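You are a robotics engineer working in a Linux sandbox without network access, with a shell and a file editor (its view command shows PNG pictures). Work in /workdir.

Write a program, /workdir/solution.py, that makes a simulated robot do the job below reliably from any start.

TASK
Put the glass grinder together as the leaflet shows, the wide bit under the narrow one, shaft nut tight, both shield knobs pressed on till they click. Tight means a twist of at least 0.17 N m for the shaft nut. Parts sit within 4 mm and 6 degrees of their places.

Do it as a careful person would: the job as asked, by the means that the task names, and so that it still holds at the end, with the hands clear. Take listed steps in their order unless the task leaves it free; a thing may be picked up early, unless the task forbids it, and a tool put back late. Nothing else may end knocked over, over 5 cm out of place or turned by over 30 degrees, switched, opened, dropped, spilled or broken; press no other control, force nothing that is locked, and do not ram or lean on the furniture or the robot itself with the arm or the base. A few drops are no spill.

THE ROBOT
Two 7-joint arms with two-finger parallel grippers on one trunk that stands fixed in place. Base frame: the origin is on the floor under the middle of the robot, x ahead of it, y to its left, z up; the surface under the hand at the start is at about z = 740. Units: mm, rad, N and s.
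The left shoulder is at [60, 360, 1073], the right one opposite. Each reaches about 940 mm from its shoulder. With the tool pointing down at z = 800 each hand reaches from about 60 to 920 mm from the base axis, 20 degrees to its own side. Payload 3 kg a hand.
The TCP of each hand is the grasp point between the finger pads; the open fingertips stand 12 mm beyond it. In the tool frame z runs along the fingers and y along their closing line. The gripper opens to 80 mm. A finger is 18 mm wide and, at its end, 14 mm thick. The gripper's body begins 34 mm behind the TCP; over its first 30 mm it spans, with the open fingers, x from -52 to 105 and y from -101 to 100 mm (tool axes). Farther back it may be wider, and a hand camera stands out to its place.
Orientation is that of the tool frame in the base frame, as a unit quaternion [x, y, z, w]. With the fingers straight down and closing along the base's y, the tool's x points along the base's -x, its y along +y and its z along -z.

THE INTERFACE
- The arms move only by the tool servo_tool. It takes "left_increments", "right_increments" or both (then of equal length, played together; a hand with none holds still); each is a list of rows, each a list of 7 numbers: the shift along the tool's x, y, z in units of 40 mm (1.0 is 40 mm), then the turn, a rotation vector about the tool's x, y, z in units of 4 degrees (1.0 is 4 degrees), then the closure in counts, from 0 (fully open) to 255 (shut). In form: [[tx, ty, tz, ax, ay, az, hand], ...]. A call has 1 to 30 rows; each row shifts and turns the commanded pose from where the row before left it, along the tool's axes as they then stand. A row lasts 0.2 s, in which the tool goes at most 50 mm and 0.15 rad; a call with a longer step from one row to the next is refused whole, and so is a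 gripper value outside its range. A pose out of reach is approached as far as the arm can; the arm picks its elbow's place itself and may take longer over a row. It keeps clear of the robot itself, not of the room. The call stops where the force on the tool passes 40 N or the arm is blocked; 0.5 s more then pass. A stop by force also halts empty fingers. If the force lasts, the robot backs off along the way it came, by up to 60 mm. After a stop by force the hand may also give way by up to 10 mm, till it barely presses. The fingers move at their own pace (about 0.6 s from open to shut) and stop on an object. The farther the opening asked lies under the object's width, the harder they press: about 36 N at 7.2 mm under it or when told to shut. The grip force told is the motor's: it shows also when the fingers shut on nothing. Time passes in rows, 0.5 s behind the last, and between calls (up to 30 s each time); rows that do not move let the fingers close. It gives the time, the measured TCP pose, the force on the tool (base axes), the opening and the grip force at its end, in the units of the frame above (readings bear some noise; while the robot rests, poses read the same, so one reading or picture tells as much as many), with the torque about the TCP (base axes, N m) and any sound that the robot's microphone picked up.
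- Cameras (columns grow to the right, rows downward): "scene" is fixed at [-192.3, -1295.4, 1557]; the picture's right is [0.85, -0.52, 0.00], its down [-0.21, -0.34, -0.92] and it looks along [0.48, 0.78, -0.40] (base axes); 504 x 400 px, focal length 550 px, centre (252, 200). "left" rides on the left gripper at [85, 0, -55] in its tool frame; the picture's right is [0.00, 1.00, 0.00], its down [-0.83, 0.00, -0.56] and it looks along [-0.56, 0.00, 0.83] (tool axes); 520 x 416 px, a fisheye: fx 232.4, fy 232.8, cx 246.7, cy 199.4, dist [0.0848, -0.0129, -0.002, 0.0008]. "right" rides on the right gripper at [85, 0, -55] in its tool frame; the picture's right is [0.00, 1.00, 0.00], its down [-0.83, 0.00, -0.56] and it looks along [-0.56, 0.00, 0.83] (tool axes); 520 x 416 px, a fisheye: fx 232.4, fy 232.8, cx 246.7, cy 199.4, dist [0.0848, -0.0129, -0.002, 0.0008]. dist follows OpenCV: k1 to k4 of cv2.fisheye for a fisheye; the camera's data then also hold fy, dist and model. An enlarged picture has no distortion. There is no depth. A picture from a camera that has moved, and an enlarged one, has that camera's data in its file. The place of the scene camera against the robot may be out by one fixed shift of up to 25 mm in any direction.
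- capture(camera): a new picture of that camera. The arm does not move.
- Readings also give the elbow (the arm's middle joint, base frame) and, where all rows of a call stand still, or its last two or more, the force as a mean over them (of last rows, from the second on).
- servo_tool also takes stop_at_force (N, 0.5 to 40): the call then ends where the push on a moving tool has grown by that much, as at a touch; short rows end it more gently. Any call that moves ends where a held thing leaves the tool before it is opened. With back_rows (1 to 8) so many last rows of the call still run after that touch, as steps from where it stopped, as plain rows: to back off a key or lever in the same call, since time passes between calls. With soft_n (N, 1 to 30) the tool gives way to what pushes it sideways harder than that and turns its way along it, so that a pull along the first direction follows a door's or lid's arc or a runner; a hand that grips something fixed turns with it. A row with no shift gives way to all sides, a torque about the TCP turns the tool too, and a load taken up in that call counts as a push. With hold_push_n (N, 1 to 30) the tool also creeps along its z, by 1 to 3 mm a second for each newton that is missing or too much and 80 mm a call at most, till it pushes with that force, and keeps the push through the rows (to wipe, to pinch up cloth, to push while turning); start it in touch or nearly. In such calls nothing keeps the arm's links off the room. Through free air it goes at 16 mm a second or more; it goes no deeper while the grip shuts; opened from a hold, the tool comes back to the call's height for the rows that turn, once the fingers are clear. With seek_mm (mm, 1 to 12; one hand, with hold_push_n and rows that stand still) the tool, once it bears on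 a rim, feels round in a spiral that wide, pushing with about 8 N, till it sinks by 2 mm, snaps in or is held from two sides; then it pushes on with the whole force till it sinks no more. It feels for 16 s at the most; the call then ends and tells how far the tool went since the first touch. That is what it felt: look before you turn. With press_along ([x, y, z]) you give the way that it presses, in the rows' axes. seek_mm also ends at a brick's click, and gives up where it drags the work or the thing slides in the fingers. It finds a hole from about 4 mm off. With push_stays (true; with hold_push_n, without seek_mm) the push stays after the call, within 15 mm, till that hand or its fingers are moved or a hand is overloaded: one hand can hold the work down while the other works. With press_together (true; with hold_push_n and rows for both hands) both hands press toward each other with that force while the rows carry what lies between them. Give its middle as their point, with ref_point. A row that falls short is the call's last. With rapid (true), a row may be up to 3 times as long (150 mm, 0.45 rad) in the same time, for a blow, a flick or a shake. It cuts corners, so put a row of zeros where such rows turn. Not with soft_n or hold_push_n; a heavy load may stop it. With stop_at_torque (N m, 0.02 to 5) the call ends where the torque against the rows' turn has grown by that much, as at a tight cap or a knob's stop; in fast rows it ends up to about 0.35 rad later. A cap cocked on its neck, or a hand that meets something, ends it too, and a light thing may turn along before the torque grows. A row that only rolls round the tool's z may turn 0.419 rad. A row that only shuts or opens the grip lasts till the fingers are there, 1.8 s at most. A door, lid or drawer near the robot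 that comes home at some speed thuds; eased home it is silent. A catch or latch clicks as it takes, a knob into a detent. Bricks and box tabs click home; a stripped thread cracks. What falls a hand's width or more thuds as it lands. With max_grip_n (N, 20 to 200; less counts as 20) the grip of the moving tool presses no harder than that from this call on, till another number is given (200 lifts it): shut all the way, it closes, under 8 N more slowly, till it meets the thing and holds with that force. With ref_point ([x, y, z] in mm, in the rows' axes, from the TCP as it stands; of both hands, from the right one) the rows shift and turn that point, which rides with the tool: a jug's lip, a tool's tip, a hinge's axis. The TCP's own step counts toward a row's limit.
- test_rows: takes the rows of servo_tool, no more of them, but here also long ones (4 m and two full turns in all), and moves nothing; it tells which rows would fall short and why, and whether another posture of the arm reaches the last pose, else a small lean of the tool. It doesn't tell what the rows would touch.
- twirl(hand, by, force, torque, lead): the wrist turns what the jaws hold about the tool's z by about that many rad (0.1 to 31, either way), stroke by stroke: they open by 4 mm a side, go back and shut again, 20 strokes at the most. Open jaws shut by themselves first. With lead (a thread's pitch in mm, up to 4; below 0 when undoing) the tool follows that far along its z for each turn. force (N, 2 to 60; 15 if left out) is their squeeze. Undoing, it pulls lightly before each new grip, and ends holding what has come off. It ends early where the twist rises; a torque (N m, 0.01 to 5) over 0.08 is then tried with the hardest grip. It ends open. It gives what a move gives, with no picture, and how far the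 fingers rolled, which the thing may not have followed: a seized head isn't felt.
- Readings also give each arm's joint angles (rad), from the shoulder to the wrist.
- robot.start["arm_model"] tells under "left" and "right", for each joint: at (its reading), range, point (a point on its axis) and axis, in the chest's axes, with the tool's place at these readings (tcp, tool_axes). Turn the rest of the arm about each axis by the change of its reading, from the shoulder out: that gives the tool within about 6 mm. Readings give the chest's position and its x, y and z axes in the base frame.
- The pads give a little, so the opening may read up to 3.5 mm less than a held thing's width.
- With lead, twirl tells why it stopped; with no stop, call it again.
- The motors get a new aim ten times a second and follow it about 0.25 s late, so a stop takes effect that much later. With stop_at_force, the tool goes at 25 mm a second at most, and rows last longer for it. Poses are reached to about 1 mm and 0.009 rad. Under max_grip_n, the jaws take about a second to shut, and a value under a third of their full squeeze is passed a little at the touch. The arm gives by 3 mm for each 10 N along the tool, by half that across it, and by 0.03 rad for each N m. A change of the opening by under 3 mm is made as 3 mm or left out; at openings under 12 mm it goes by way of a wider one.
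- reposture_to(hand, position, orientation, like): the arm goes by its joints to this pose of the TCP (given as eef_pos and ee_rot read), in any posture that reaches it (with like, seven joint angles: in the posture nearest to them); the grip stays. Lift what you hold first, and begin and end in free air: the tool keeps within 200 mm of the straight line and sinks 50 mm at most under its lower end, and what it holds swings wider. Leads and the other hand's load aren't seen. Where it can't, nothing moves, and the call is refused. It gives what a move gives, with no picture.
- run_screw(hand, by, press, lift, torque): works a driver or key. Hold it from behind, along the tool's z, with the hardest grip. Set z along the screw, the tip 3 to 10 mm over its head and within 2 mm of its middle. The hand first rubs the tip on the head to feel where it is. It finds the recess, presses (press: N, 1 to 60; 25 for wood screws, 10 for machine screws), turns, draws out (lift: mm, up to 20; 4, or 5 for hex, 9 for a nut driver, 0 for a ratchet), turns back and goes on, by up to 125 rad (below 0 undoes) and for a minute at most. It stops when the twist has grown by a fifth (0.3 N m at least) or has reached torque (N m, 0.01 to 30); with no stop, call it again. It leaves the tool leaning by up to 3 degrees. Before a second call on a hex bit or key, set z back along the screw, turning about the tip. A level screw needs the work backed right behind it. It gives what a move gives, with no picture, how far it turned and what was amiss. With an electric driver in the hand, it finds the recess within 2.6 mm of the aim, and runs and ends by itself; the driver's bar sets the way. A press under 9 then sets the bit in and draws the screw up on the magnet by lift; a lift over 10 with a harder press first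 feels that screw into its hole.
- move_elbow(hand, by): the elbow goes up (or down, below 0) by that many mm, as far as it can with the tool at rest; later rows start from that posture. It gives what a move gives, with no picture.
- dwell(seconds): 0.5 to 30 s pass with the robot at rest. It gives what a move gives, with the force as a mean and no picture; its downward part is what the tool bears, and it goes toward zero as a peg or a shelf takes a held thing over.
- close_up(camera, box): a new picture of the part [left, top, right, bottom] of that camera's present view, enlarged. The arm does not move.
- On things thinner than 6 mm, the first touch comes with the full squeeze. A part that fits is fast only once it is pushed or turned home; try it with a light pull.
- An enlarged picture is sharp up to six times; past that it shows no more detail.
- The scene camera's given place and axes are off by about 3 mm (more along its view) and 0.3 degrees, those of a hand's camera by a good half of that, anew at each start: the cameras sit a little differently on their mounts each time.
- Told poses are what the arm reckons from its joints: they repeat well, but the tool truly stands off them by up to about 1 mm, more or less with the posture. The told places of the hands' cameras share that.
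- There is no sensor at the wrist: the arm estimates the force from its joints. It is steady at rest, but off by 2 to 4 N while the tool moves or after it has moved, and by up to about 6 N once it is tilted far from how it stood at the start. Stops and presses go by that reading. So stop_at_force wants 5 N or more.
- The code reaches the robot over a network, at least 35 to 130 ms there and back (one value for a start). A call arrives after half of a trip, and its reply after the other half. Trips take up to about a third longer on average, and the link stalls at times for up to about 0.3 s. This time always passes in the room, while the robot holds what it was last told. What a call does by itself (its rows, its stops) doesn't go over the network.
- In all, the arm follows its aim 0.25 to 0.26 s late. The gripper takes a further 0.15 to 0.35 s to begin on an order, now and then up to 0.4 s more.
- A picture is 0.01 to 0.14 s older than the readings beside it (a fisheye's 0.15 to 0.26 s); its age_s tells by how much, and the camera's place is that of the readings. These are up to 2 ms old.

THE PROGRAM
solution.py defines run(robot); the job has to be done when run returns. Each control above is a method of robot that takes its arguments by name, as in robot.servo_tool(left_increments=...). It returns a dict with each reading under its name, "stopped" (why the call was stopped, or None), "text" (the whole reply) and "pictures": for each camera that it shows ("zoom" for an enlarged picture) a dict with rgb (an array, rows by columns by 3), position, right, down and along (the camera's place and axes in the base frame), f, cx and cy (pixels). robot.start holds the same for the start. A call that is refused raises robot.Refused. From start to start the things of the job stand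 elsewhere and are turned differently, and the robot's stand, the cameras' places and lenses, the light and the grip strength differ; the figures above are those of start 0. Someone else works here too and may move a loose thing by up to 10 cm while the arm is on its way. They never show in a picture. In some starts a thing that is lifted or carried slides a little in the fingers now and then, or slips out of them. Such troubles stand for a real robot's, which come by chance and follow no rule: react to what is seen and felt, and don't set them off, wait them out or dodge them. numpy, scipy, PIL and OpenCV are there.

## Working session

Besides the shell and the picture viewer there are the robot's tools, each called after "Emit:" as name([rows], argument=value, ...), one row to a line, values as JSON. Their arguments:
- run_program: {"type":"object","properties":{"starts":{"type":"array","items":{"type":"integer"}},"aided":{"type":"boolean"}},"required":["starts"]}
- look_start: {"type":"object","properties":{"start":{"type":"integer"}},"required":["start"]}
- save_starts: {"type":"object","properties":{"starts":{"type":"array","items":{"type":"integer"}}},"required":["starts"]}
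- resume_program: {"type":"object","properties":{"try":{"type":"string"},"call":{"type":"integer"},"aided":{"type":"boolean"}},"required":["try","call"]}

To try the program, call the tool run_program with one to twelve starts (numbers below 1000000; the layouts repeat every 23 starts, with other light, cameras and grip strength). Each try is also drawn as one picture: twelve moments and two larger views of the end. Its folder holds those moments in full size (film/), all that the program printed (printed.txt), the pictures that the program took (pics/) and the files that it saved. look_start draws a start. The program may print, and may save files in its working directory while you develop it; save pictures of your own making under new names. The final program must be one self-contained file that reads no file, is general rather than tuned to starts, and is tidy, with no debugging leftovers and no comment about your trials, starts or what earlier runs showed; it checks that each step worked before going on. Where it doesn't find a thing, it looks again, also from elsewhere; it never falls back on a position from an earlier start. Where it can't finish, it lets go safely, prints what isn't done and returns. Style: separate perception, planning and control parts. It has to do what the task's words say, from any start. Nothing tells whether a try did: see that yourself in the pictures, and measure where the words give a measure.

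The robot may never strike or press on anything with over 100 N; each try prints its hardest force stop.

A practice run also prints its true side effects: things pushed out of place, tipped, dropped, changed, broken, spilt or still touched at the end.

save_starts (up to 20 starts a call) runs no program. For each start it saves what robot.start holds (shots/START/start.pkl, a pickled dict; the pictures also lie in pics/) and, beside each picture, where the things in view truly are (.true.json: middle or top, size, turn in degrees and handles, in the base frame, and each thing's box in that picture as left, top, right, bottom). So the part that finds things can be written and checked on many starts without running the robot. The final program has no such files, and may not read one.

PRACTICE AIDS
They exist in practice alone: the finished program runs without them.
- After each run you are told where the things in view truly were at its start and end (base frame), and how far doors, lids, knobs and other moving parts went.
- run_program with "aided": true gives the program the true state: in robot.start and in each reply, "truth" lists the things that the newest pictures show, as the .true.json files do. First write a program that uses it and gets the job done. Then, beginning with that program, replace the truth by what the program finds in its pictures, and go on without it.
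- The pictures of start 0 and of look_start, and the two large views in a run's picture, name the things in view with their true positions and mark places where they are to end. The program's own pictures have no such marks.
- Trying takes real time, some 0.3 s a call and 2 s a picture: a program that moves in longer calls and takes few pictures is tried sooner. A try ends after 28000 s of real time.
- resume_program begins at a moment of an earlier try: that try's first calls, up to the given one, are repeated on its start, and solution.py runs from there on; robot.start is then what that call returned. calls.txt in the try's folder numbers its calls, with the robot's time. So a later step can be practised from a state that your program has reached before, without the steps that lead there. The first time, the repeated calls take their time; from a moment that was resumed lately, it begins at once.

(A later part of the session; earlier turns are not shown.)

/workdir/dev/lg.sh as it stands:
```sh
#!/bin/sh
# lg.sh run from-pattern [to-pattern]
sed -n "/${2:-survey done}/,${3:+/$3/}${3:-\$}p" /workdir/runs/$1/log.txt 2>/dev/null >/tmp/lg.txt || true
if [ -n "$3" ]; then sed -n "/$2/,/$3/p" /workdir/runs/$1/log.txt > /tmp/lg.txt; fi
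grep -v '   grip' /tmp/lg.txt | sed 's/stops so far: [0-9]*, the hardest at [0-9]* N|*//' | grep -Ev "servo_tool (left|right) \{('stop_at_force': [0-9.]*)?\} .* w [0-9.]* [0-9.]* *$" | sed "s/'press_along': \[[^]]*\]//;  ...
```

```bash
cd /workdir/dev; W=170 ./lg.sh 044_start12 'state03' 'state04' | grep -v 'group\|refit' | head -60; for s in 22 1; do grep -B1 'housing is not where' ../runs/044_start$s/log.txt | head -1 | cut -c1-170; done; grep -h 'room for' ../runs/044_start1/log.txt | cut -c1-150
```

```text
[87 c375 t622] ===== wick sponge state03_375.pkl cpu 44 real 532
[87 c375 t622] route wick sponge [508. -92. 761.] ('0.4', 'left', '[509. -92. 777.] yaw -37 lean 15', 'direct [682. 317. 852.] yaw 87 lean 15') 0.4s
[88 c380 t630] near wick sponge [508.2 -91.1 761.5] yaw 53.0 tilt 0.1 err [0.2 0.9 0.5] d [0.2 0.5 0.7 -0. 0. -0.1] s 1.00 [87]
[88 c390 t642] left {} [508.7, -91.4, 778.3] F [-0.7, 0.4, 0.1] w 21.2 2.7 stop 1: the held thing left the tool
[88 c391 t643] left {} [508.7, -91.3, 778.3] F [-0.7, 0.6, 0.1] w 20.6 4.2 stop 1: the held thing left the tool
[88 c392 t644] left f15.0 [508.8, -91.4, 782.9] F [1.3, 0.5, 0.5] w 16.6 20.0 stop 2: the held thing left the tool
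[88 c393 t645] MISHAP the wick sponge has slipped
[88 c394 t646] left f30 [509.0, -91.5, 785.6] F [-0.2, 0.9, 0.5] w 16.4 19.8 stop 1: the held thing left the tool
[88 c395 t647] MISHAP the wick sponge has slipped
[88 c395 t647] route wick sponge [508. -91. 769.] ('0.2', 'left', '[509. -91. 786.] yaw -37 lean 15', 'direct [682. 317. 852.] yaw 87 lean 15')
[88 c396 t648] left {} [508.6, -91.6, 809.9] F [0.0, 1.1, 0.7] w 16.4 19.2 stop 3: the held thing left the tool
[88 c399 t652] MISHAP the wick sponge is not in the fingers
[90 c407 t664] examine wick sponge [515.2 -123.2 747.8] yaw 14.1 tilt 90.2 err [0.2 0.8 -0.2] score 0.96 0.9s
[90 c407 t664] route wick sponge [515. -123. 748.] ('5.9', 'left', '[518. -133. 758.] yaw -76 lean 30', 'direct [682. 327. 846.] yaw -93 lean 60') 0.4s
[91 c411 t671] near wick sponge [515. -123.1 748.4] yaw 14.0 tilt 90.1 err [0. 0.9 0.4] d [-0.1 0.1 0.6 -0. -0. -0.1] s 1.00 [90]
[92 c425 t687] held wick sponge d(tool) [-0. 0.2 -0.9 -0.1 -0.9 -0.3] err [-0. 0.8 0.3] [91]
[92 c425 t687] route wick sponge [516. -123. 795.] ('3.8', 'left', '[518. -133. 805.] yaw -76 lean 30', 'direct [682. 326. 845.] yaw -93 lean 59')
[95 c431 t697] held wick sponge d(tool) [-0.1 0. 0.2 -0. -0.1 0. ] err [0.5 0.8 -0.3] [94]
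[96 c435 t702] held wick sponge d(tool) [0.9 0.1 -6.3 0.4 31.3 1.3] err [0.4 6.8 2. ] [95]
[96 c435 t702] MISHAP the wick sponge has slid in the fingers
[96 c436 t704] route wick sponge [681. 323. 888.] ('8.4', 'left', '[681. 326. 896.] yaw -93 lean 59', 'rest [376. -12. 755.] yaw -149 lean 1')
[97 c440 t714] held wick sponge d(tool) [-0.4 -0.3 6.3 0.1 -40.9 -1.1] err [1.3 0.7 -0.3] [96]
[97 c448 t725] lowered, left 0.7
[99 c456 t738] examine wick sponge [379.9 -10.5 747.9] yaw 120.0 tilt 90.1 err [-0.1 0.5 -0.1] score 0.98 0.3s
[99 c456 t738] route wick sponge [380. -10. 748.] ('4.4', 'left', '[393. -3. 758.] yaw -150 lean 30', 'direct [682. 327. 849.] yaw 87 lean 60') 0.3s
[100 c460 t745] near wick sponge [380.1 -10.6 748.2] yaw 119.9 tilt 89.8 err [0.1 0.4 0.2] d [0.3 -0.1 0.3 0.1 -0.3 -0.1] s 0.99 [99]
[101 c469 t757] held wick sponge d(tool) [2.4 0.1 5.4 -0.3 15.5 0.1] err [0.4 0.5 -5.7] [100]
[101 c469 t757] route wick sponge [379. -11. 789.] ('1.3', 'left', '[393. -3. 806.] yaw -150 lean 30', 'direct [682. 328. 854.] yaw 88 lean 44')
[103 c477 t775] held wick sponge d(tool) [0.3 0. -0.6 0.1 -0.7 -0.3] err [-0.4 -4.5 -0.8] [102]
[104 c481 t780] held wick sponge d(tool) [-0. 0. -0.3 -0. -0.8 -0.1] err [-0.1 -3.3 -1.2] [103]
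[104 c486 t786] left f7.0 [682.8, 329.4, 860.2] F [0.1, 2.4, 3.1] w 21.2 3.3 stop 4: force
[104 c486 t786] lowered, left 6.5
[104 c487 t790] left {push: 12.0, , 'seek_mm': 3} [682.9, 328.5, 837.6] F [0.6, 2.3, 3.4] w 21.2 3.4 went: [0.1, -0.8, -21.2]|stop 2: sank
[106 c494 t802] SEATED [0.2 5.1] s 0.31 TRUE off [1. -3. 6.] tilt 152 [104, 105]
[108 c501 t814] SEATED [0.4 5.9] s 0.32 TRUE off [1. -3. 6.] tilt 152 [104, 105, 106, 107]
[108 c501 t814] regrip ('left', '[682. 321. 847.] yaw -93 lean 15') 1.3s
[109 c506 t823] near wick sponge [682.4 318.4 840.9] yaw -2.0 tilt 0.6 err [0.4 4.4 -0.1] d [1. 0.4 -0.4 0.2 -0.5 0.7] s 0.70 [108]
[109 c517 t837] lowered, left 0.6
[111 c524 t847] SEATED [0.1 6.8] s 0.40 TRUE off [0. -4. 6.] tilt 155 [109, 110]
[113 c531 t861] SEATED [0.2 7.1] s 0.30 TRUE off [0. -4. 6.] tilt 155 [109, 110, 111, 112]
[113 c531 t861] MISHAP the wick sponge is not in its seat
[115 c538 t875] SEATED [0.7 5.2] s 0.32 TRUE off [0. -4. 6.] tilt 155 [113, 114]
[117 c547 t891] examine wick sponge [681.7 313.5 840.7] yaw -2.6 tilt 155.1 err [0.7 0.5 -0.3] score 0.84 3.0s
[117 c547 t891] route wick sponge [682. 314. 841.] ('1.1', 'left', '[682. 308. 861.] yaw 87 lean 5', 'direct [682. 322. 856.] yaw 87 lean 30') 1.5s
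[118 c552 t902] near wick sponge [681.4 313.5 840.8] yaw -2.8 tilt 154.9 err [0.4 0.5 -0.2] d [-0.3 -0. 0.1 0.1 -0.2 -0.2] s 0.90 [117]
[118 c562 t915] left {} [680.6, 308.3, 860.8] F [0.6, 0.0, 0.9] w 16.6 20.3 stop 1: the held thing left the tool
[118 c567 t923] MISHAP the wick sponge is not in the fingers
[120 c577 t944] SEATED [0.7 -0.1] s 0.07 TRUE off [8. 22. -6.] tilt 73 [118, 119]
[122 c584 t956] examine wick sponge [689.1 338.4 828.7] yaw 156.9 tilt 107.5 err [0.1 0.4 -0.3] score 0.96 1.6s
[122 c584 t956] route wick sponge [689. 338. 829.] ('6.0', 'left', '[685. 333. 840.] yaw 67 lean 7', 'rest [380. -17. 773.] yaw -90 lean 65') 3.5s
[123 c589 t968] near wick sponge [688.9 338.1 829.2] yaw 157.0 tilt 107.3 err [-0.1 0.1 0.2] d [-0.3 -0.3 0.5 0.1 -0.2 0.1] s 1.00 [122]
[123 c600 t981] left f15.0 [685.0, 332.2, 843.6] F [0.4, 0.9, 0.8] w 20.4 5.2 stop 1: the held thing left the tool
[123 c601 t982] MISHAP the wick sponge has slipped
[123 c602 t985] route wick sponge [689. 338. 873.] ('5.5', 'left', '[685. 333. 884.] yaw 66 lean 7', 'rest [386. -7. 773.] yaw 30 lean 65')
[124 c606 t993] held wick sponge d(tool) [-0.9 -0. -0.1 0.6 -0.6 -0.1] err [0.3 0.8 -0. ] [123]
[124 c611 t1000] lowered, left -0.9
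[126 c621 t1020] examine wick sponge [383.2 -8.3 760.9] yaw 119.8 tilt 0.1 err [0.2 0.7 -0.1] score 0.91 0.3s
[126 c621 t1020] route wick sponge [383. -8. 761.] ('0.8', 'left', '[386. -7. 773.] yaw -150 lean 15', 'direct [682. 321. 847.] yaw -93 lean 15') 0.6s
[127 c625 t1027] near wick sponge [383.9 -8.1 761.2] yaw 119.6 tilt 0.2 err [0.9 0.9 0.2] d [0.7 0.2 0.3 0.2 -0.2 -0.2] s 0.99 [126]
[127 c630 t1034] left {} [386.2, -6.6, 773.1] F [-0.3, 0.9, 0.9] w 19.6 3.0 stop 1: the held thing left the tool
[222 c1139 t1948]    group housing d [ 0.5  1.1  0.6  0.  -0.1  0.2] err [1.2 0.9 0.6] tr(yaw 179.0 tilt 0) s 0.23 [221] 0.1s
[216 c1150 t2012]    group housing d [-0.   0.1  0.1 -0.1 -0.1  0.1] err [ 0.7 -0.1  0.1] tr(yaw -85.0 tilt 0) s 0.23 [215] 0.1s
[63 c230 t380] room for wide bit ('housing', array([-28.55,   9.2 ,   0.  ]), []) 39.9s
```

```bash
cd /workdir/dev; cat ../src/vision.py
```

```text
from parts import *

# ======================================================================
# PERCEPTION: pictures, and fitting known shapes to them
# ======================================================================

NOMINAL_MOUNT = shift(85, 0, -55) @ turn(Y, -34.25) @ turn(Z, 90)
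TABLE_TINT = np.array([1.0, 0.685, 0.54])
# Ranges of hue (degrees) and saturation after white balance.
COLOURS = {"table": (13, 25, 0.29, 0.64), "red": (-20, 11.5, 0.6, 2), "orange": (11.5, 27, 0.63, 2),
           "yellow": (29, 65, 0.65, 2), "brass": (22, 58, 0.64, 2), "wood": (24.5, 48, 0.36, 0.8),
           "blue": (202, 255, 0.3, 2), "teal": (140, 202, 0.25, 2), "grey": (-99, 400, -1, 0.28)}
LEVELS = np.arange(256, dtype=np.float32)
PLAY_DOWN_SHADE = np.eye(3) - 0.4 / 3


def ramp(values, middle, width):
    return np.clip((values - middle) / width + 0.5, 0, 1)


def sample(image, pixels):
    """An image's values at an array of (column, row) points."""
    flat = pixels.reshape(len(pixels), -1, 2).astype(np.float32)
    return cv2.remap(image, flat, None, cv2.INTER_LINEAR).reshape(pixels.shape[:-1] + image.shape[2:])


def tones(rgb):
    """A picture in log channels, with brightness played down against colour."""
    return cv2.transform(cv2.LUT(rgb, np.log(LEVELS + 20)), PLAY_DOWN_SHADE)


def gradients(image):
    return cv2.Scharr(image, -1, 1, 0, scale=1 / 32), cv2.Scharr(image, -1, 0, 1, scale=1 / 32)


class Camera:
    """A hand's camera: its lens, its place on the tool and its white balance."""

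    def __init__(self, picture):
        self.matrix = np.array([[picture["f"], 0, picture["cx"]], [0, picture["fy"], picture["cy"]], [0, 0, 1]])
        self.distortion = np.array(picture["dist"], float)
        self.size = np.array(picture["rgb"].shape[1::-1])
        self.mount = NOMINAL_MOUNT.copy()
        self.gain = np.ones(3)

    def boxes(self, tool, points):
        """Square parts of the fisheye picture that show the points between them; its last rows show the palm."""
        local = carry(inverse(tool @ self.mount), points)
        flat = local[:, :2] / np.maximum(local[:, 2:], 1.0)
        pixels = cv2.fisheye.distortPoints(flat[None], self.matrix, self.distortion)[0]
        free = self.size[0], min(self.size[1], self.matrix[1, 2] + 0.72 * self.matrix[1, 1])
        low, high = np.clip([pixels.min(0) - 15, pixels.max(0) + 15], 0, free)
        half = np.clip(max(high - low) / 2, 54, 150)
        ticks = [(a + half, b - half) if b - a > 2 * half + 60 else ((a + b) / 2,) for a, b in zip(low, high)]
        middles = np.clip(list(itertools.product(*ticks)), half, np.subtract(free, half))
        return [[int(value) for value in (*(middle - half), *(middle + half))] for middle in middles]

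    def balance(self, views):
        """Sets the white balance by the table top."""
        pixels = np.vstack([view.rgb[::8, ::8].reshape(-1, 3) for view in views]).astype(np.float32)
        hue, saturation, _ = cv2.cvtColor(pixels[None], cv2.COLOR_RGB2HSV)[0].T
        table = pixels[(hue < 26) & (saturation > 0.3) & (saturation < 0.7)]
        gain = TABLE_TINT / np.median(table / table[:, :1], axis=0)
        self.gain = gain / gain.max()


class View:
    """An enlarged picture, with the pose and the opening of the hand that took it."""

    def __init__(self, picture, position, opening, camera):
        axes = Rotation.from_matrix(np.stack([picture["right"], picture["down"], picture["along"]], 1)).as_matrix()
        self.tool = frame(axes @ NOMINAL_MOUNT[:3, :3].T, position)
        self.opening, self.gripper = opening, hand_shape(round(opening))
        self.camera, self.rgb = camera, np.ascontiguousarray(picture["rgb"], np.uint8)
        self.focal, self.middle = picture["f"], np.array([picture["cx"], picture["cy"]]) - 0.5
        self.size = np.array(self.rgb.shape[1::-1])

    @property
    def hand(self):
        return self.gripper, self.tool

    @property
    def pose(self):
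        return self.tool @ self.camera.mount

    @property
    def eye(self):
        return self.pose[:3, 3]

    def project(self, points):
        local = carry(inverse(self.pose), points)
        return local[..., :2] / np.maximum(local[..., 2:], 1.0) * self.focal + self.middle

    def shows(self, pixels, border=4):
        return (np.minimum(pixels, self.size - 1 - pixels) > border).all(-1)

    def scale(self, point):
        """Pixels to the millimetre at a point."""
        return self.focal / max(carry(inverse(self.pose), point)[2], 1.0)

    @functools.lru_cache(5)
    def slopes(self):
        """Gradients of the tones along the columns and along the rows."""
        return gradients(cv2.GaussianBlur(tones(self.rgb), (0, 0), 0.9))

    @functools.lru_cache(5)
    def mask(self, colour):
        """How much each pixel has the named colour, from 0 to 1."""
        image = cv2.transform(cv2.GaussianBlur(self.rgb, (0, 0), 0.7), np.diag(self.camera.gain))
        hue, saturation, value = cv2.split(cv2.cvtColor(image, cv2.COLOR_RGB2HSV_FULL))
        hues, depths = (LEVELS * 360 / 256 + 40) % 360 - 40, LEVELS / 255
        lights = LEVELS / float(np.median(value[::8, ::8]) + 5)
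        if colour == "black":
            dim = cv2.LUT(value, ramp(-lights, -0.95, 0.3)) * cv2.LUT(saturation, ramp(-depths, -0.3, 0.1))
            return np.maximum(cv2.LUT(value, ramp(-lights, -0.3, 0.15)), dim)
        if colour == "white":
            return cv2.LUT(value, ramp(lights, 0.85, 0.3)) * cv2.LUT(saturation, ramp(-depths, -0.22, 0.08))
        low, high, pale, deep = COLOURS[colour]
        return (cv2.LUT(hue, ramp(hues, low, 3) * ramp(-hues, -high, 3)) * cv2.LUT(value, ramp(depths, 0.07, 0.06))
                * cv2.LUT(saturation, ramp(depths, pale, 0.08) * ramp(-depths, -deep, 0.08)))

    def uncovered(self, pieces):
        """A mask of the pixels that show neither the fingers nor any of some convex pieces, given by their corners."""
        mask = np.ones(self.rgb.shape[:2], np.float32)
        pieces = np.vstack([carry(self.tool, self.gripper.pieces[:6]), *pieces])
        ahead = (carry(inverse(self.pose), pieces)[..., 2] > 10).all(1)
        for corners in np.clip(self.project(pieces[ahead]), -4000, 4000).round().astype(np.int32):
            cv2.fillConvexPoly(mask, cv2.convexHull(corners), 0.0)
        return mask

    def in_the_way(self, blockers, centre, radius):
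        """Those of the bodies, and the hand itself, that may hide a ball."""
        way, found = self.eye - centre, [self.hand]
        for shape, pose in blockers:
            offset = carry(pose, shape.centre) - centre
            if length(offset - way * min(max(offset @ way / (way @ way), 0), 1)) < shape.radius + radius and not shape.is_clear:
                found.append((shape, pose))
        return found

    def unhidden(self, points, blockers):
        free, eye = self.shows(self.project(points)), self.eye
        for shape, pose in blockers:
            own = inverse(pose)
            free[free] = ~shape.hides(carry(own, points[free]), carry(own, eye), 1.0)
        return free

    def outline(self, shape, pose, blockers, most):
        """A body's edges as seen here: points, outward ways, weights, which are contours; and the share in sight."""
        edges = shape.edges[self.shows(self.project(carry(pose, shape.edges[:, :3])))]
        some = edges[::math.ceil(len(edges) / (2.5 * most)) | 1]
        points, outward, weights, contour = shape.outline(some, carry(inverse(pose), self.eye))
        points, outward = carry(pose, points), outward @ pose[:3, :3].T
        free = self.unhidden(points, blockers)
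        share = weights[free].sum() / (weights.sum() + 1e-9) * len(edges) / len(shape.edges)
        return points[free], outward[free], weights[free], contour[free], share

    def normals(self, points, outward):
        """Where edges lie in the picture, their outward normals there, and how these shift as the edges move."""
        pose = self.pose
        local, out = (points - pose[:3, 3]) @ pose[:3, :3], outward @ pose[:3, :3]
        normals = unit(out[:, :2])
        flat = local[:, :2] / local[:, 2:]
        pull = np.column_stack([normals, -(normals * flat).sum(1)]) * self.focal / local[:, 2:]
        return flat * self.focal + self.middle, normals, pull @ pose[:3, :3].T

    def nearest_edges(self, pixels, normals, reach):
        """For each pixel: how far along its normal the likeliest edge lies, and how much that edge stands out."""
        side = 5
        steps = np.arange(-reach - side, reach + side + 1, dtype=np.float32)
        normals, pixels = normals.astype(np.float32), pixels.astype(np.float32)
        probes = pixels[:, None] + steps[:, None] * normals[:, None]
        aside = (normals[:, ::-1] * np.float32([-2, 2]))[:, None]
        columns, rows = (sample(slope, probes - aside) + sample(slope, probes) + sample(slope, probes + aside)
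                         for slope in self.slopes())
        cosine, sine = normals[:, None, :1] / 3, normals[:, None, 1:] / 3
        across, along = (np.sqrt(np.einsum("ijk,ijk->ij", slope, slope))
                         for slope in (columns * cosine + rows * sine, rows * cosine - columns * sine))
        inner = across[:, side:-side]
        strength = inner - np.minimum(across[:, :-2 * side], across[:, 2 * side:])
        peaks = ((inner >= across[:, side - 1:-side - 1]) & (inner > across[:, side + 1:1 - side])
                 & (inner > 2 * along[:, side:-side]) & (strength > 0.008))
        merit = np.sqrt(peaks * strength) * np.exp(-0.5 * (steps[side:-side] / (0.6 * reach)) ** 2)
        index, best = np.arange(len(pixels)), merit.argmax(1)
        before, peak, after = (across[index, best + side + k] for k in (-1, 0, 1))
        offsets = steps[best + side] + np.clip(0.5 * (before - after) / (before - 2 * peak + after - 1e-9), -0.5, 0.5)
        return offsets, (strength * peaks)[index, best]

    def responses(self, colour, centre, radius, step):
        """Maps around a ball for a search in steps: edges in 8 ways, the colour's slope, their corner and scale."""
        scale, middle = self.scale(centre), self.project(centre)
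        half = 1.5 * radius * scale + 10
        left, top = np.clip(middle - half, 0, self.size - 24).astype(int)
        right, bottom = np.clip(middle + half, (left + 24, top + 24), self.size).astype(int)
        factor = min(1.0, 1.5 / (step * scale))
        image, mask = (cv2.resize(whole, None, fx=factor, fy=factor, interpolation=cv2.INTER_AREA) for whole in
                       (tones(self.rgb[top:bottom, left:right]), self.mask(colour)[top:bottom, left:right]))
        columns, rows = gradients(cv2.GaussianBlur(image, (0, 0), 0.7))
        xx, xy, yy = (np.einsum("ijk,ijk->ij", a, b) for a, b in ((columns, columns), (columns, rows), (rows, rows)))
        energy = [np.sqrt(abs(xx + yy + (xx - yy) * math.cos(k * math.pi / 4) + 2 * xy * math.sin(k * math.pi / 4)) / 2)
                  for k in range(8)]
        edges = [np.maximum(energy[k] - 1.5 * energy[(k + 4) % 8], 0) for k in range(8)]
        blur = max(0.6, 0.6 * step * scale * factor)
        edges = np.array([cv2.GaussianBlur(edge / (edge + 0.045), (0, 0), blur) for edge in edges])
        return edges, gradients(cv2.GaussianBlur(mask, (0, 0), 1.3 * blur) * 3.3 * blur), (left, top), factor


def balanced(weights, normals):
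    """Weights that sum to 1, in which the few edges that run across the rest count for more."""
    spread = normals.T @ (normals * weights[:, None]) / weights.sum() + 0.08 * np.eye(2)
    weights = weights * (normals @ np.linalg.inv(spread) * normals).sum(1)
    return weights / weights.sum()


class Tracing:
    """A body's edges as one picture should show them, kept in the body's frame while its pose is fitted."""

    def __init__(self, shape, pose, view, blockers):
        self.view, self.radius = view, shape.radius
        hiding = view.in_the_way(blockers, carry(pose, shape.centre), shape.radius)
        points, outward, self.weights, self.contour, self.share = view.outline(shape, pose, hiding, 150 + 2 * shape.radius)
        self.points, self.outward = carry(inverse(pose), points), outward @ pose[:3, :3]
        self.scale = view.scale(carry(pose, shape.centre))

    def __bool__(self):
        return len(self.points) >= 4

    def terms(self, pose, reach):
        """What the picture says about a pose: edge points, their shift per mm, their misses (mm) and weights."""
        points = carry(pose, self.points)
        pixels, normals, pull = self.view.normals(points, self.outward @ pose[:3, :3].T)
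        span = max(2, round(reach * self.scale))
        offsets, strength = self.view.nearest_edges(pixels, normals, span)
        # The samples of one picture share their errors, so together they count for a few only.
        worth = min(1.0, (8 + self.radius / 4) / self.weights.sum()) / (0.1 + 0.25 / self.scale) ** 2
        weights = worth * self.weights * strength / (strength + 0.025) / (1 + (offsets / (0.35 * span)) ** 2)
        return points, pull / self.scale, offsets / self.scale, weights


def belief(shifts, turns, axes=np.eye(3), pivot=(0, 0, 0)):
    """The information matrix of a pose that is known to so many mm and degrees along the given axes.

    The shifts are those of a pivot, which is given from the body's middle.
    """
    basis = np.kron(np.eye(2), axes)
    basis[3:, :3] = np.cross(np.eye(3), pivot) @ axes
    return basis @ np.diag(1 / np.array([*shifts, *np.radians(turns)]) ** 2) @ basis.T


FREE = belief((15, 15, 15), (20, 20, 20))
LEVEL = belief((15, 15, 0.7), (0.1, 0.1, 20))


def deviation(pose, reference, centre):
    turned = cv2.Rodrigues(pose[:3, :3] @ reference[:3, :3].T)[0][:, 0]
    return np.hstack([carry(pose, centre) - carry(reference, centre), turned])


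def fit(shape, start, views, blockers, trust, reaches, riders=()):
    """Moves a body from a first guess till its edges meet those in the pictures; reaches are in mm.

    Riders are further bodies, with their poses in the first one's frame, that move with it.
    """
    pose, traced, group = start, None, [(shape, SAME), *riders]
    for reach in reaches:
        if traced is None or gap(pose, traced)[0] > 2.5 or gap(pose, traced)[1] > 1.5:
            traced, bodies = pose, [(member, pose @ own) for member, own in group]
            tracings = [(Tracing(*body, view, [*blockers, *bodies[:k], *bodies[k + 1:]]), group[k][1])
                        for view in views for k, body in enumerate(bodies)]
        centre = carry(pose, shape.centre)
        normal, right = trust.copy(), -trust @ deviation(pose, start, shape.centre)
        for tracing, own in tracings:
            if tracing:
                points, pull, misses, weights = tracing.terms(pose @ own, reach)
                rows = np.hstack([pull, cross(points - centre, pull)])
                normal += rows.T @ (rows * weights[:, None])
                right += rows.T @ (weights * misses)
        pose = nudged(pose, np.linalg.solve(normal, right), centre)
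    return pose


def agreement(kind, pose, views, blockers, enough=0.35):
    """How well the pictures bear out a pose, from 0 to 1, by its edges and by its colour ending at them.

    It is less where the share of the edges that is in sight is not enough.
    """
    met, coloured, seen, rim = 0.0, 0.0, 0.0, 0.0
    for view in views:
        tracing = Tracing(kind.shape, pose, view, blockers)
        if not tracing:
            continue
        pixels, normals, _ = view.normals(carry(pose, tracing.points), tracing.outward @ pose[:3, :3].T)
        slack = 0.6 + 0.3 * tracing.scale
        offsets, strength = view.nearest_edges(pixels, normals, max(2, round(2 * slack)))
        weights = tracing.share * balanced(tracing.weights, normals)
        met += weights @ (ramp(strength, 0.018, 0.02) * np.exp(-0.5 * (offsets / slack) ** 2))
        inside, outside = (sample(view.mask(kind.colour), pixels + side * normals * (tracing.scale + 1)) for side in SIDES)
        coloured += (weights * tracing.contour) @ (inside * (1 - 0.7 * outside))
        seen, rim = seen + tracing.share, rim + weights @ tracing.contour
    colour = (coloured / (rim + 1e-9) + 0.01) / (kind.coloured + 0.01)
    return met / max(seen, enough * len(views)) * (0.3 + 0.7 * min(1.0, colour))


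def scan(kind, poses, offsets, views, blockers, step):
    """A coarse score for each of the poses at each of its offsets, all in one row."""
    scores, seen = [np.zeros(len(own)) for own in offsets], np.zeros(len(poses))
    centre, reach = carry(poses[0], kind.shape.centre), max(np.sqrt(dot(own, own).max()) for own in offsets)
    for view in views:
        edges, slopes, corner, factor = view.responses(kind.colour, centre, kind.shape.radius + reach, step)
        height, width = edges.shape[1:]
        hiding = view.in_the_way(blockers, centre, kind.shape.radius)
        inward = inverse(view.pose)
        focal, (left, top) = np.float32(view.focal * factor), np.float32((view.middle + 0.5 - corner) * factor)
        for k, pose in enumerate(poses):
            points, outward, weights, contour, share = view.outline(kind.shape, pose, hiding, 50 + kind.shape.radius / 2)
            if len(points) < 4:
                continue
            normals = view.normals(points, outward)[1].astype(np.float32)
            ways = np.round(np.arctan2(normals[:, 1], normals[:, 0]) * 8 / math.pi).astype(np.int32) % 8
            moves = (inward[:3, :3] @ offsets[k].T).astype(np.float32)[:, :, None]
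            x, y, z = carry(inward, points).T.astype(np.float32)[:, None] + moves
            cell = (np.clip(y / z * focal + top, 0, height - 1).astype(np.int32) * width
                    + np.clip(x / z * focal + left, 0, width - 1).astype(np.int32))
            fall = np.clip(-slopes[0].take(cell) * normals[:, 0] - slopes[1].take(cell) * normals[:, 1], -0.3, 1.0)
            weights = balanced(weights, normals).astype(np.float32)
            scores[k] += share * (edges.take(cell + ways * height * width) @ weights + 0.7 * fall @ (weights * contour))
            seen[k] += share
    return np.hstack([own / max(share, 0.35 * len(views)) for own, share in zip(scores, seen)])


def patch(radius, step, *axes):
    """Offsets that fill a disc or a ball spanned by the axes."""
    ticks = np.arange(-math.ceil(radius / step), math.ceil(radius / step) + 1) * step
    grid = np.array(list(itertools.product(ticks, repeat=len(axes))))
    return grid[np.linalg.norm(grid, axis=1) <= radius + step / 2] @ np.array(axes)


def search(kind, poses, offsets, views, blockers, step, trust, tries):
    """The best of the poses and offsets, fitted to the pictures, and its agreement; offsets may be a list with each pose's own."""
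    offsets = offsets if isinstance(offsets, list) else [offsets] * len(poses)
    scores, ends = scan(kind, poses, offsets, views, blockers, step), np.cumsum([len(own) for own in offsets])
    tried, best = [], (0.0, poses[0])
    for number in np.argsort(-scores)[:70 * tries]:
        k = np.searchsorted(ends, number, "right")
        guess = moved(poses[k], offsets[k][number - ends[k]])
        apart = [kind.gap(guess, other) for other in tried]
        if any(distance < 2.2 * step and math.radians(angle) * kind.shape.radius < 3 * step for distance, angle in apart):
            continue
        if len(tried) == tries or (tried and scores[number] < 0.7 * scores.max()):
            break
        tried.append(guess)
        pose = fit(kind.shape, guess, views, blockers, trust, np.geomspace(1.5 * step, 0.7, 6))
        best = max(best, (agreement(kind, pose, views, blockers), pose), key=lambda found: found[0])
    return best[1], best[0]


def camera_shift(view):
    """How far a camera sits off its place on the tool, going by where its picture shows the pads."""
    blocks, edges = pads_shapes(view.opening)
    trust = belief((4, 4, 4), (0.05, 0.05, 0.05), view.tool[:3, :3], view.eye - carry(view.tool, blocks.centre))
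    view.gripper = edges
    rough, _ = search(Kind("pads", blocks, "black"), [view.tool], patch(8, 0.7, X, Y, Z), [view], [], 0.7, trust, 6)
    seen = fit(edges, rough, [view], [], trust, (1.0, 0.7, 0.5, 0.5))
    return carry(inverse(seen), view.eye) - view.camera.mount[:3, 3]
```

```bash
cd /workdir; wc -l src/*.py; cat dev/mk.sh; cat src/parts.py
```

```text
   200 src/control.py
   318 src/geom.py
   162 src/handle.py
   395 src/job.py
   139 src/kin.py
   334 src/parts.py
   485 src/plan.py
   207 src/scout.py
   192 src/space.py
   364 src/survey.py
   363 src/vision.py
  3159 total
#!/bin/sh
# usage: mk.sh extra dev files
cd /workdir/dev
M=""
for m in geom parts vision survey kin space plan control scout handle job; do [ -f ../src/$m.py ] && M="$M ../src/$m.py"; done
python3 build.py $M "$@" && python3 -c "import ast;ast.parse(open('/workdir/solution.py').read())" && wc -l /workdir/solution.py
from geom import *

# ======================================================================
# THE KIT: each part's frame lies under its middle, upright as assembled
# ======================================================================

TABLE = 740.0
DECK = 70.0


def housing_shape():
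    """Origin under the shaft; the long slot is at the back, toward +y."""
    shape = Shape(2.5).box((-120, 120), (-90, 100), (5, DECK), 4.6).box((-110, 110), (-80, 90), (0, 5), weight=0)
    shape.turned([(0, DECK), (6.4, DECK), (6.4, 85), (4, 85), (4, 149.2), (3.2, 150), (0, 150)])
    for a in SIDES:
        shape.turned([(0, DECK), (10.5, DECK), (10.5, 92), (7.7, 92), (6.4, 90.9), (6.4, DECK)], (107 * a, 0))
        shape.box((-83.8, 83.8), (90 + 1.8 * a, 90 + 5.45 * a), (DECK, 84.2), 1.5)
        for b in SIDES:
            shape.box((105 * a + 1.8 * b, 105 * a + 5.45 * b), (18.2, 81.8), (DECK, 84.2), 1.5)
            shape.box((91 * a, 96 * a), (55 * b, 75 * b), (DECK, 77), 1.8)
            shape.box((68 * a, 88 * a), (76 * b, 81 * b), (DECK, 77), 1.8)
    return shape


def tray_shape():
    """What stands inside it is white on white, so those edges count for little."""
    shape = Shape(2.0).box((-90, 90), (-75, 75), (0, 3.7), 0.3, weight=0.3)
    shape.turned([(0, 4), (11, 4), (11, 14), (7.2, 14), (7.2, 4)], weight=0.6, foot=0.2)
    for a in SIDES:
        shape.box((87 * a, 90.1 * a), (-75, 75), (4, 24), 0.6, foot=0)
        shape.box((-87, 87), (72 * a, 75.1 * a), (4, 24), 0.6, foot=0)
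        for b in SIDES:
            shape.turned([(0, 4), (5.5, 4), (5.5, 24), (3, 24), (3, 29), (2.2, 29.8), (0, 29.8)], (68 * a, 52 * b), 0.25)
            shape.box((-15.4, 15.4), (22.8 * a + 8.8 * b, 22.8 * a + 11.4 * b), (4, 10), 1, 0.2)
            shape.box((12.9 * b, 15.4 * b), (22.8 * a - 8.8, 22.8 * a + 8.8), (4, 10), 1, 0.2)
    return shape


def grid_shape():
    """The rib runs along its +x edge, the notch is in its -x edge."""
    shape = Shape(2.0).box((-28.5, 40.5), (-75, 75), (0, 5), weight=0).box((40.5, 44.5), (-75, 75), (0, 17), 1)
    for z, normal, weight in ((0, -Z, 0.5), (5, Z, 1.0)):
        shape.line((-28.5, -35, z), (-28.5, 35, z), normal, -X, weight=weight)
        for a in SIDES:
            shape.line((-44.5, 75 * a, z), (40.5, 75 * a, z), normal, a * Y, weight=weight)
            shape.line((-44.5, 35 * a, z), (-28.5, 35 * a, z), normal, -a * Y, weight=weight)
            shape.line((-44.5, 35 * a, 0.8 * z), (-44.5, 75 * a, 0.8 * z), normal, -X, weight=weight)
    for a in SIDES:
        shape.box((-44.5, -28.5), (35 * a, 75 * a), (0, 5), weight=0)
        shape.circle(3.5, 4, at=(23, 52 * a), weight=2).circle(3.25, 4, at=(-5, 52 * a), weight=2)
    return shape


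def shield_shape():
    shape = Shape(2.5, is_clear=True).box((-120, 120), (-40, 40), (0, 3.7)).box((-30, 30), (-6, 6), (3.7, 20), 2)
    for a in SIDES:
        shape.circle(4, 3.7, at=(107 * a, 0))
    return shape


def ring_shape(radius, height, edge, bore, lead_in, bands=()):
    shape = Shape(1.2).turned([(bore, 0), (radius - edge, 0), (radius, edge), (radius, height - edge),
                               (radius - edge, height), (bore, height)], foot=1)
    for z, up in ((0, -1), (height, 1)):
        shape.circle(bore + lead_in, z, (0, up), (-1, 0), weight=0.7).circle(bore, z - up * lead_in, (0, up), (-1, 0))
    for z in bands:
        shape.circle(radius, z, (1, 0.01), (1, -0.01), weight=0.5)
    return shape


def knob_shape():
    shape = Shape(1.2).turned([(0, 0), (10, 0), (10, 12.6), (8, 14.6), (0, 14.6)], foot=1)
    return shape.circle(3.2, 0, (0, -1), (-1, 0), weight=2)


def block_shape(x, y, z, rounding):
    return Shape(1.5).box((-x / 2, x / 2), (-y / 2, y / 2), (0, z), rounding, foot=1)


def fence_shape():
    shape = Shape(1.5).box((-55, 55), (-6, 6), (8, 24), 1, foot=1)
    for a in SIDES:
        shape.turned([(0, 0), (2.75, 0), (2.75, 8), (0, 8)], (40 * a, 0))
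    return shape


def post_shape():
    return Shape(1.5).turned([(0, 0), (5, 0), (6, 1), (6, 112), (9, 112), (9, 116), (3, 116), (3, 127.2), (2.2, 128), (0, 128)])


def board_shape():
    """Origin between the two cups for the posts."""
    shape = Shape(3.0).box((-150, 29.7), (-52.3, 177.3), (0, 14), 1.7)
    for a in SIDES:
        shape.turned([(0, 14), (11, 14), (11, 32), (7.4, 32), (7.4, 14)], (0, 27.5 * a))
        shape.box((-20, 20), (108.5 + 25 * a, 116.5 + 25 * a), (14, 25), 1)
    return shape


def rack_shape():
    shape = Shape(2.5).box((-50, 50), (-66.8, 66.8), (0, 12), 1.5)
    for slot, a in itertools.product((-45, 0, 45), SIDES):
        shape.box((-42, 42), (slot + 2.1 * a, slot + 8 * a), (12, 28), 0.5)
    return shape


@functools.lru_cache(None)
def hand_shape(opening):
    """The gripper in the tool's frame, with its camera and the wrist behind it."""
    shape = Shape(3.0)
    for a in SIDES:
        for half, inner, outer, zs in ((9, 0, 14, (-6, 12)), (10, 4, 21, (-16, -6)), (10.5, 9, 26.5, (-34, -16))):
            shape.box((-half, half), (a * (opening / 2 + inner), a * (opening / 2 + outer)), zs, weight=0)
    for xs, half, zs in (((-21, 21), 101, (-52, -34)), ((-26, 26), 104, (-75, -52)), ((-33, 33), 104, (-115, -75)),
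                         ((-52, -24), 18, (-82, -45)), ((71, 106), 14, (-82, -48)), ((26, 80), 6, (-98, -64)),
                         ((-47, 47), 90, (-160, -112))):
        shape.box(xs, (-half, half), zs, weight=0)
    return shape.turned([(0, -260), (50, -260), (50, -160), (0, -160)], weight=0)


def pads_shapes(opening):
    """The black pads as plain blocks, and those of their edges that the hand's camera sees sharply."""
    blocks, edges = Shape(1.0), Shape(1.0)
    for a in SIDES:
        blocks.box((-8.8, 8.8), (a * (opening / 2 + 0.7), a * (opening / 2 + 9.5)), (-5.6, 9.25), foot=1)
        for ends in (((8.8, 9.5, -4.5), (8.8, 9.5, 7.3)), ((8.8, 2, 9.25), (8.8, 8.3, 9.25)), ((-8.8, 1.5, -5.6), (-8.8, 6, -5.6))):
            edges.line(*(ends + Y * opening / 2) * (1, a, 1), X, -Z)
    edges.skin = blocks.skin
    return blocks, edges


@dataclass(eq=False)
class Pinch:
    """Two faces by which a part can be held.

    Its frame closes along y; half is its extent along x and z; the part is wider by bulge on the fingers' way there.
    """
    pose: np.ndarray
    width: float
    half: tuple
    cost: float = 0.0
    bulge: float = 0.0

    @property
    def is_thin(self):
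        """Are its faces the mere edges of a plate?"""
        return 0 < self.half[0] < 2

    def about(self, rotation):
        """A turn in its frame, as a turn in the part's."""
        return self.pose @ rotation @ inverse(self.pose)


@dataclass(eq=False)
class Kind:
    """What is known about one sort of thing.

    Twins are turns that leave it the same, lies the ways it can rest; bears tells that things can lie on it, coloured
    how much of its rim shows its colour, squeeze by how many mm the fingers close on it if it is soft, and wobble by
    how many degrees it may lean about its x where it stands. A slim one shows only its edge to the hand that holds it.
    """
    name: str
    shape: Shape
    colour: str
    twins: list = field(default_factory=lambda: [np.eye(4)])
    lies: list = field(default_factory=lambda: [np.eye(4)])
    pinches: list = field(default_factory=list)
    is_round: bool = False
    is_slim: bool = False
    bears: bool = False
    coloured: float = 0.6
    squeeze: float = math.inf
    wobble: float = 0.4

    @property
    def is_soft(self):
        return math.isfinite(self.squeeze)

    @property
    def can_be_set_down(self):
        return self.shape.radius < 30

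    def about_centre(self, rotation):
        return shift(*self.shape.centre) @ rotation @ shift(*-self.shape.centre)

    def symmetries(self):
        spins = [turn(Z, angle) for angle in range(0, 360, 15 if self.is_round else 360)]
        return np.array([self.about_centre(spin @ twin) for twin in self.twins for spin in spins])

    def gap(self, a, b):
        """Distance and angle between two poses, as far as they can be told apart."""
        distance = length(carry(a, self.shape.centre) - carry(b, self.shape.centre))
        if self.is_round:
            return distance, min(angle_between((a @ twin)[:3, 2], b[:3, 2]) for twin in self.twins)
        return distance, min(gap(a @ twin, b)[1] for twin in self.twins)

    def lie_of(self, pose):
        """The way of resting that is nearest to a pose."""
        return max((lie @ twin for lie in self.lies for twin in self.symmetries), key=lambda lie: lie[2, :3] @ pose[2, :3])

    def resting(self, rotation, x, y, z):
        """Its pose with the given turn, its middle over (x, y) and its lowest point at z."""
        middle = carry(rotation, self.shape.centre)
        return moved(rotation, (x - middle[0], y - middle[1], z - carry(rotation, self.shape.corners)[:, 2].min()))


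ROUND_ABOUT, OVER, ON_BACK, ON_END = turn(Z, 180), turn(X, 180), turn(X, 90), turn(Y, 90)
BOX_TWINS = [SAME, ROUND_ABOUT, OVER, turn(Y, 180)]
ACROSS = turn(Z, 90)


def round_kind(name, shape, colour, twins, lies, **rest):
    width, _, height = shape.bounds[1] - shape.bounds[0]
    middle = shift(0, 0, height / 2)
    pinches = [Pinch(middle, round(width + 0.2), (0, height / 2 - 0.5)),
               Pinch(middle @ ON_BACK, height, (0.4 * width, 0.4 * width), 1.0)]
    return Kind(name, shape, colour, twins, lies, pinches, True, **rest)


def block_kind(name, colour, x, y, z, rounding, lies=(SAME, ON_BACK, ON_END), **rest):
    middle = shift(0, 0, z / 2)
    pinches = [Pinch(middle, y, (x / 2, z / 2)), Pinch(middle @ ACROSS, x, (y / 2, z / 2)),
               Pinch(middle @ ON_BACK, z, (x / 2, y / 2))]
    return Kind(name, block_shape(x, y, z, rounding), colour, BOX_TWINS, lies,
                [pinch for pinch in pinches if pinch.width < 70], **rest)


LEAFLET = Kind("leaflet", Shape(6).box((0, 4), (-210, 210), (5, 302), foot=1), "white", lies=[turn(Y, 30)])
HOUSING = Kind("housing", housing_shape(), "teal", bears=True, pinches=[
    Pinch(shift(0, 0, 122) @ turn(Z, yaw), 8, (0, 26)) for yaw in range(0, 180, 30)])
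BOARD = Kind("board", board_shape(), "wood", bears=True, pinches=[
    Pinch(shift(0, 112.5 + 25 * a, 19.5), 8, (20, 5.5)) for a in SIDES])
RACK = Kind("rack", rack_shape(), "wood", [SAME, ROUND_ABOUT], bears=True, pinches=[
    Pinch(shift(0, slot, 20), 16, (42, 8)) for slot in (0, 45)])
TRAY = Kind("water tray", tray_shape(), "white", [SAME, ROUND_ABOUT], bears=True, coloured=0.4, pinches=[
    Pinch(shift(0, 73.5, 14), 3, (60, 10)), Pinch(shift(88.5, 0, 14) @ ACROSS, 3, (45, 10))])
GRID = Kind("work grid", grid_shape(), "grey", bears=True, pinches=[Pinch(shift(42.5, 0, 11) @ ACROSS, 4, (75, 6))])
SHIELD = Kind("eye shield", shield_shape(), "grey", [SAME, ROUND_ABOUT], bears=True, pinches=[
    Pinch(shift(0, 0, 12), 12, (30, 8)), Pinch(shift(0, 0, 12) @ ACROSS, 60, (6, 8), 1.5)])
SEAL = round_kind("shaft seal", ring_shape(12, 8, 0.9, 4.15, 0.1), "red", [SAME, OVER], [SAME, ON_END], squeeze=3.0)
WIDE_BIT = round_kind("wide bit", ring_shape(12.55, 25, 0.5, 4.2, 1, (4, 21)), "brass", [SAME, OVER], [SAME, ON_END])
NARROW_BIT = round_kind("narrow bit", ring_shape(8.5, 20, 0.5, 4.2, 1, (7, 13)), "brass", [SAME, OVER], [SAME, ON_END])
NUT = round_kind("shaft nut", ring_shape(12.4, 12, 0.2, 4.2, 0.1), "black", [SAME, OVER], [SAME, ON_END])
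KNOB = round_kind("shield knob", knob_shape(), "black", [SAME], [SAME, ON_END, OVER])
POST = Kind("shield post", post_shape(), "grey", lies=[SAME, turn(Y, 88.5)], is_round=True, coloured=0.0,
            pinches=[Pinch(shift(0, 0, 60), 12, (0, 50), bulge=6)])
FILLER = block_kind("filler block", "blue", 24, 16, 25, 1)
SPONGE = block_kind("wick sponge", "yellow", 24, 16, 42, 1.5, squeeze=3.5)
WIDE_GUARD, NARROW_GUARD = (block_kind(name, "yellow", width, 3, 85, 0.5, (turn(X, 2.5), ON_BACK), is_slim=True, wobble=5.0)
                            for name, width in (("wide guard", 160), ("narrow guard", 56)))
FENCE = Kind("fence", fence_shape(), "orange", [SAME, ROUND_ABOUT], [SAME, ON_BACK, OVER], is_slim=True, pinches=[
    Pinch(shift(0, 0, 16), 12, (55, 8)), Pinch(shift(0, 0, 16) @ ON_BACK, 16, (36, 6))])

# The holders, and what stands in them when the kit is laid out.
LOADS = {BOARD: [(POST, (0, 27.5, 14)), (POST, (0, -27.5, 14))],
         RACK: [(WIDE_GUARD, (0, -45, 12)), (NARROW_GUARD, (0, 0, 12)), (NARROW_GUARD, (0, 45, 12))]}
# The things that can be slid along the table, and by what they may be taken for that.
HANDLES = {HOUSING: [HOUSING, NUT, POST], BOARD: [BOARD], RACK: [RACK, NARROW_GUARD]}


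def loaded(holder, colour):
    shape = Shape(holder.shape.spacing).joined(holder.shape, np.zeros(3))
    for kind, offset in LOADS[holder]:
        shape.joined(kind.shape, np.array(offset))
    return Kind(holder.name, shape, colour, coloured=0.3)


@dataclass(eq=False)
class Step:
    """A part's seat in the housing's frame.

    It begins to engage entry mm above the seat. Its mates are the earlier steps whose parts take it, each with the
    place where they meet. The first grasp takes it no farther than short mm above the seat, with up to push N.
    """
    name: str
    kind: Kind
    seat: np.ndarray
    entry: float
    mates: list = field(default_factory=list)
    short: float = 0.0
    push: float = 12.0
    screwed: bool = False
    clicks: bool = False


def leaflet_steps():
    """The leaflet's steps, in its order."""
    tray = Step("water tray", TRAY, shift(0, 0, DECK), 15)
    grids = [Step("work grid", GRID, turn(Z, 90 - 90 * a) @ shift(45, 0, 94), 6, [(tray, (68 * a, 52 * b)) for b in SIDES])
             for a in SIDES]
    posts = [Step("shield post", POST, shift(107 * a, 0, DECK), 22) for a in SIDES]
    pins = [(post, (107 * a, 0)) for a, post in zip(SIDES, posts)]
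    return [
        tray,
        Step("shaft seal", SEAL, shift(0, 0, 85), 65, short=25, push=28),
        Step("filler block", FILLER, shift(0, -23, 74), 6, [(tray, (12 * a, -23)) for a in SIDES]),
        Step("wick sponge", SPONGE, shift(0, 23, 74), 6, [(tray, (12 * a, 23)) for a in SIDES]),
        Step("wide bit", WIDE_BIT, shift(0, 0, 93), 57),
        Step("narrow bit", NARROW_BIT, shift(0, 0, 118), 32),
        Step("shaft nut", NUT, shift(0, 0, 138), 12, screwed=True),
        *grids,
        Step("fence", FENCE, shift(0, -52, 91), 8, [(grid, (40 * a, -52)) for a, grid in zip(SIDES, grids)]),
        Step("wide guard", WIDE_GUARD, shift(0, 90, DECK), 14),
        *[Step("narrow guard", NARROW_GUARD, shift(105 * a, 50, DECK) @ ACROSS, 14) for a in SIDES],
        *posts,
        Step("eye shield", SHIELD, shift(0, 0, 186), 12, pins),
        *[Step("shield knob", KNOB, shift(*place, 190), 8, [(post, place)], push=30, clicks=True) for post, place in pins]]


@dataclass(eq=False)
class Thing:
    """One piece of the kit, and where it is thought to be."""
    kind: Kind
    pose: np.ndarray

    @property
    def centre(self):
        return carry(self.pose, self.kind.shape.centre)

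    @property
    def body(self):
        return self.kind.shape, self.pose

    @property
    def is_flat_guard(self):
        return self.kind in (WIDE_GUARD, NARROW_GUARD) and abs(self.pose[2, 1]) > 0.9

    def carries(self, other):
        """Does another thing rest on its base, and not on the table?"""
        low, high = self.kind.shape.boxes[0]
        middle = carry(inverse(self.pose), other.centre)[:2]
        lowest = carry(inverse(self.pose) @ other.pose, other.kind.shape.corners)[:, 2].min()
        return (middle > low[:2]).all() and (middle < high[:2]).all() and abs(lowest - high[2]) < 5
```

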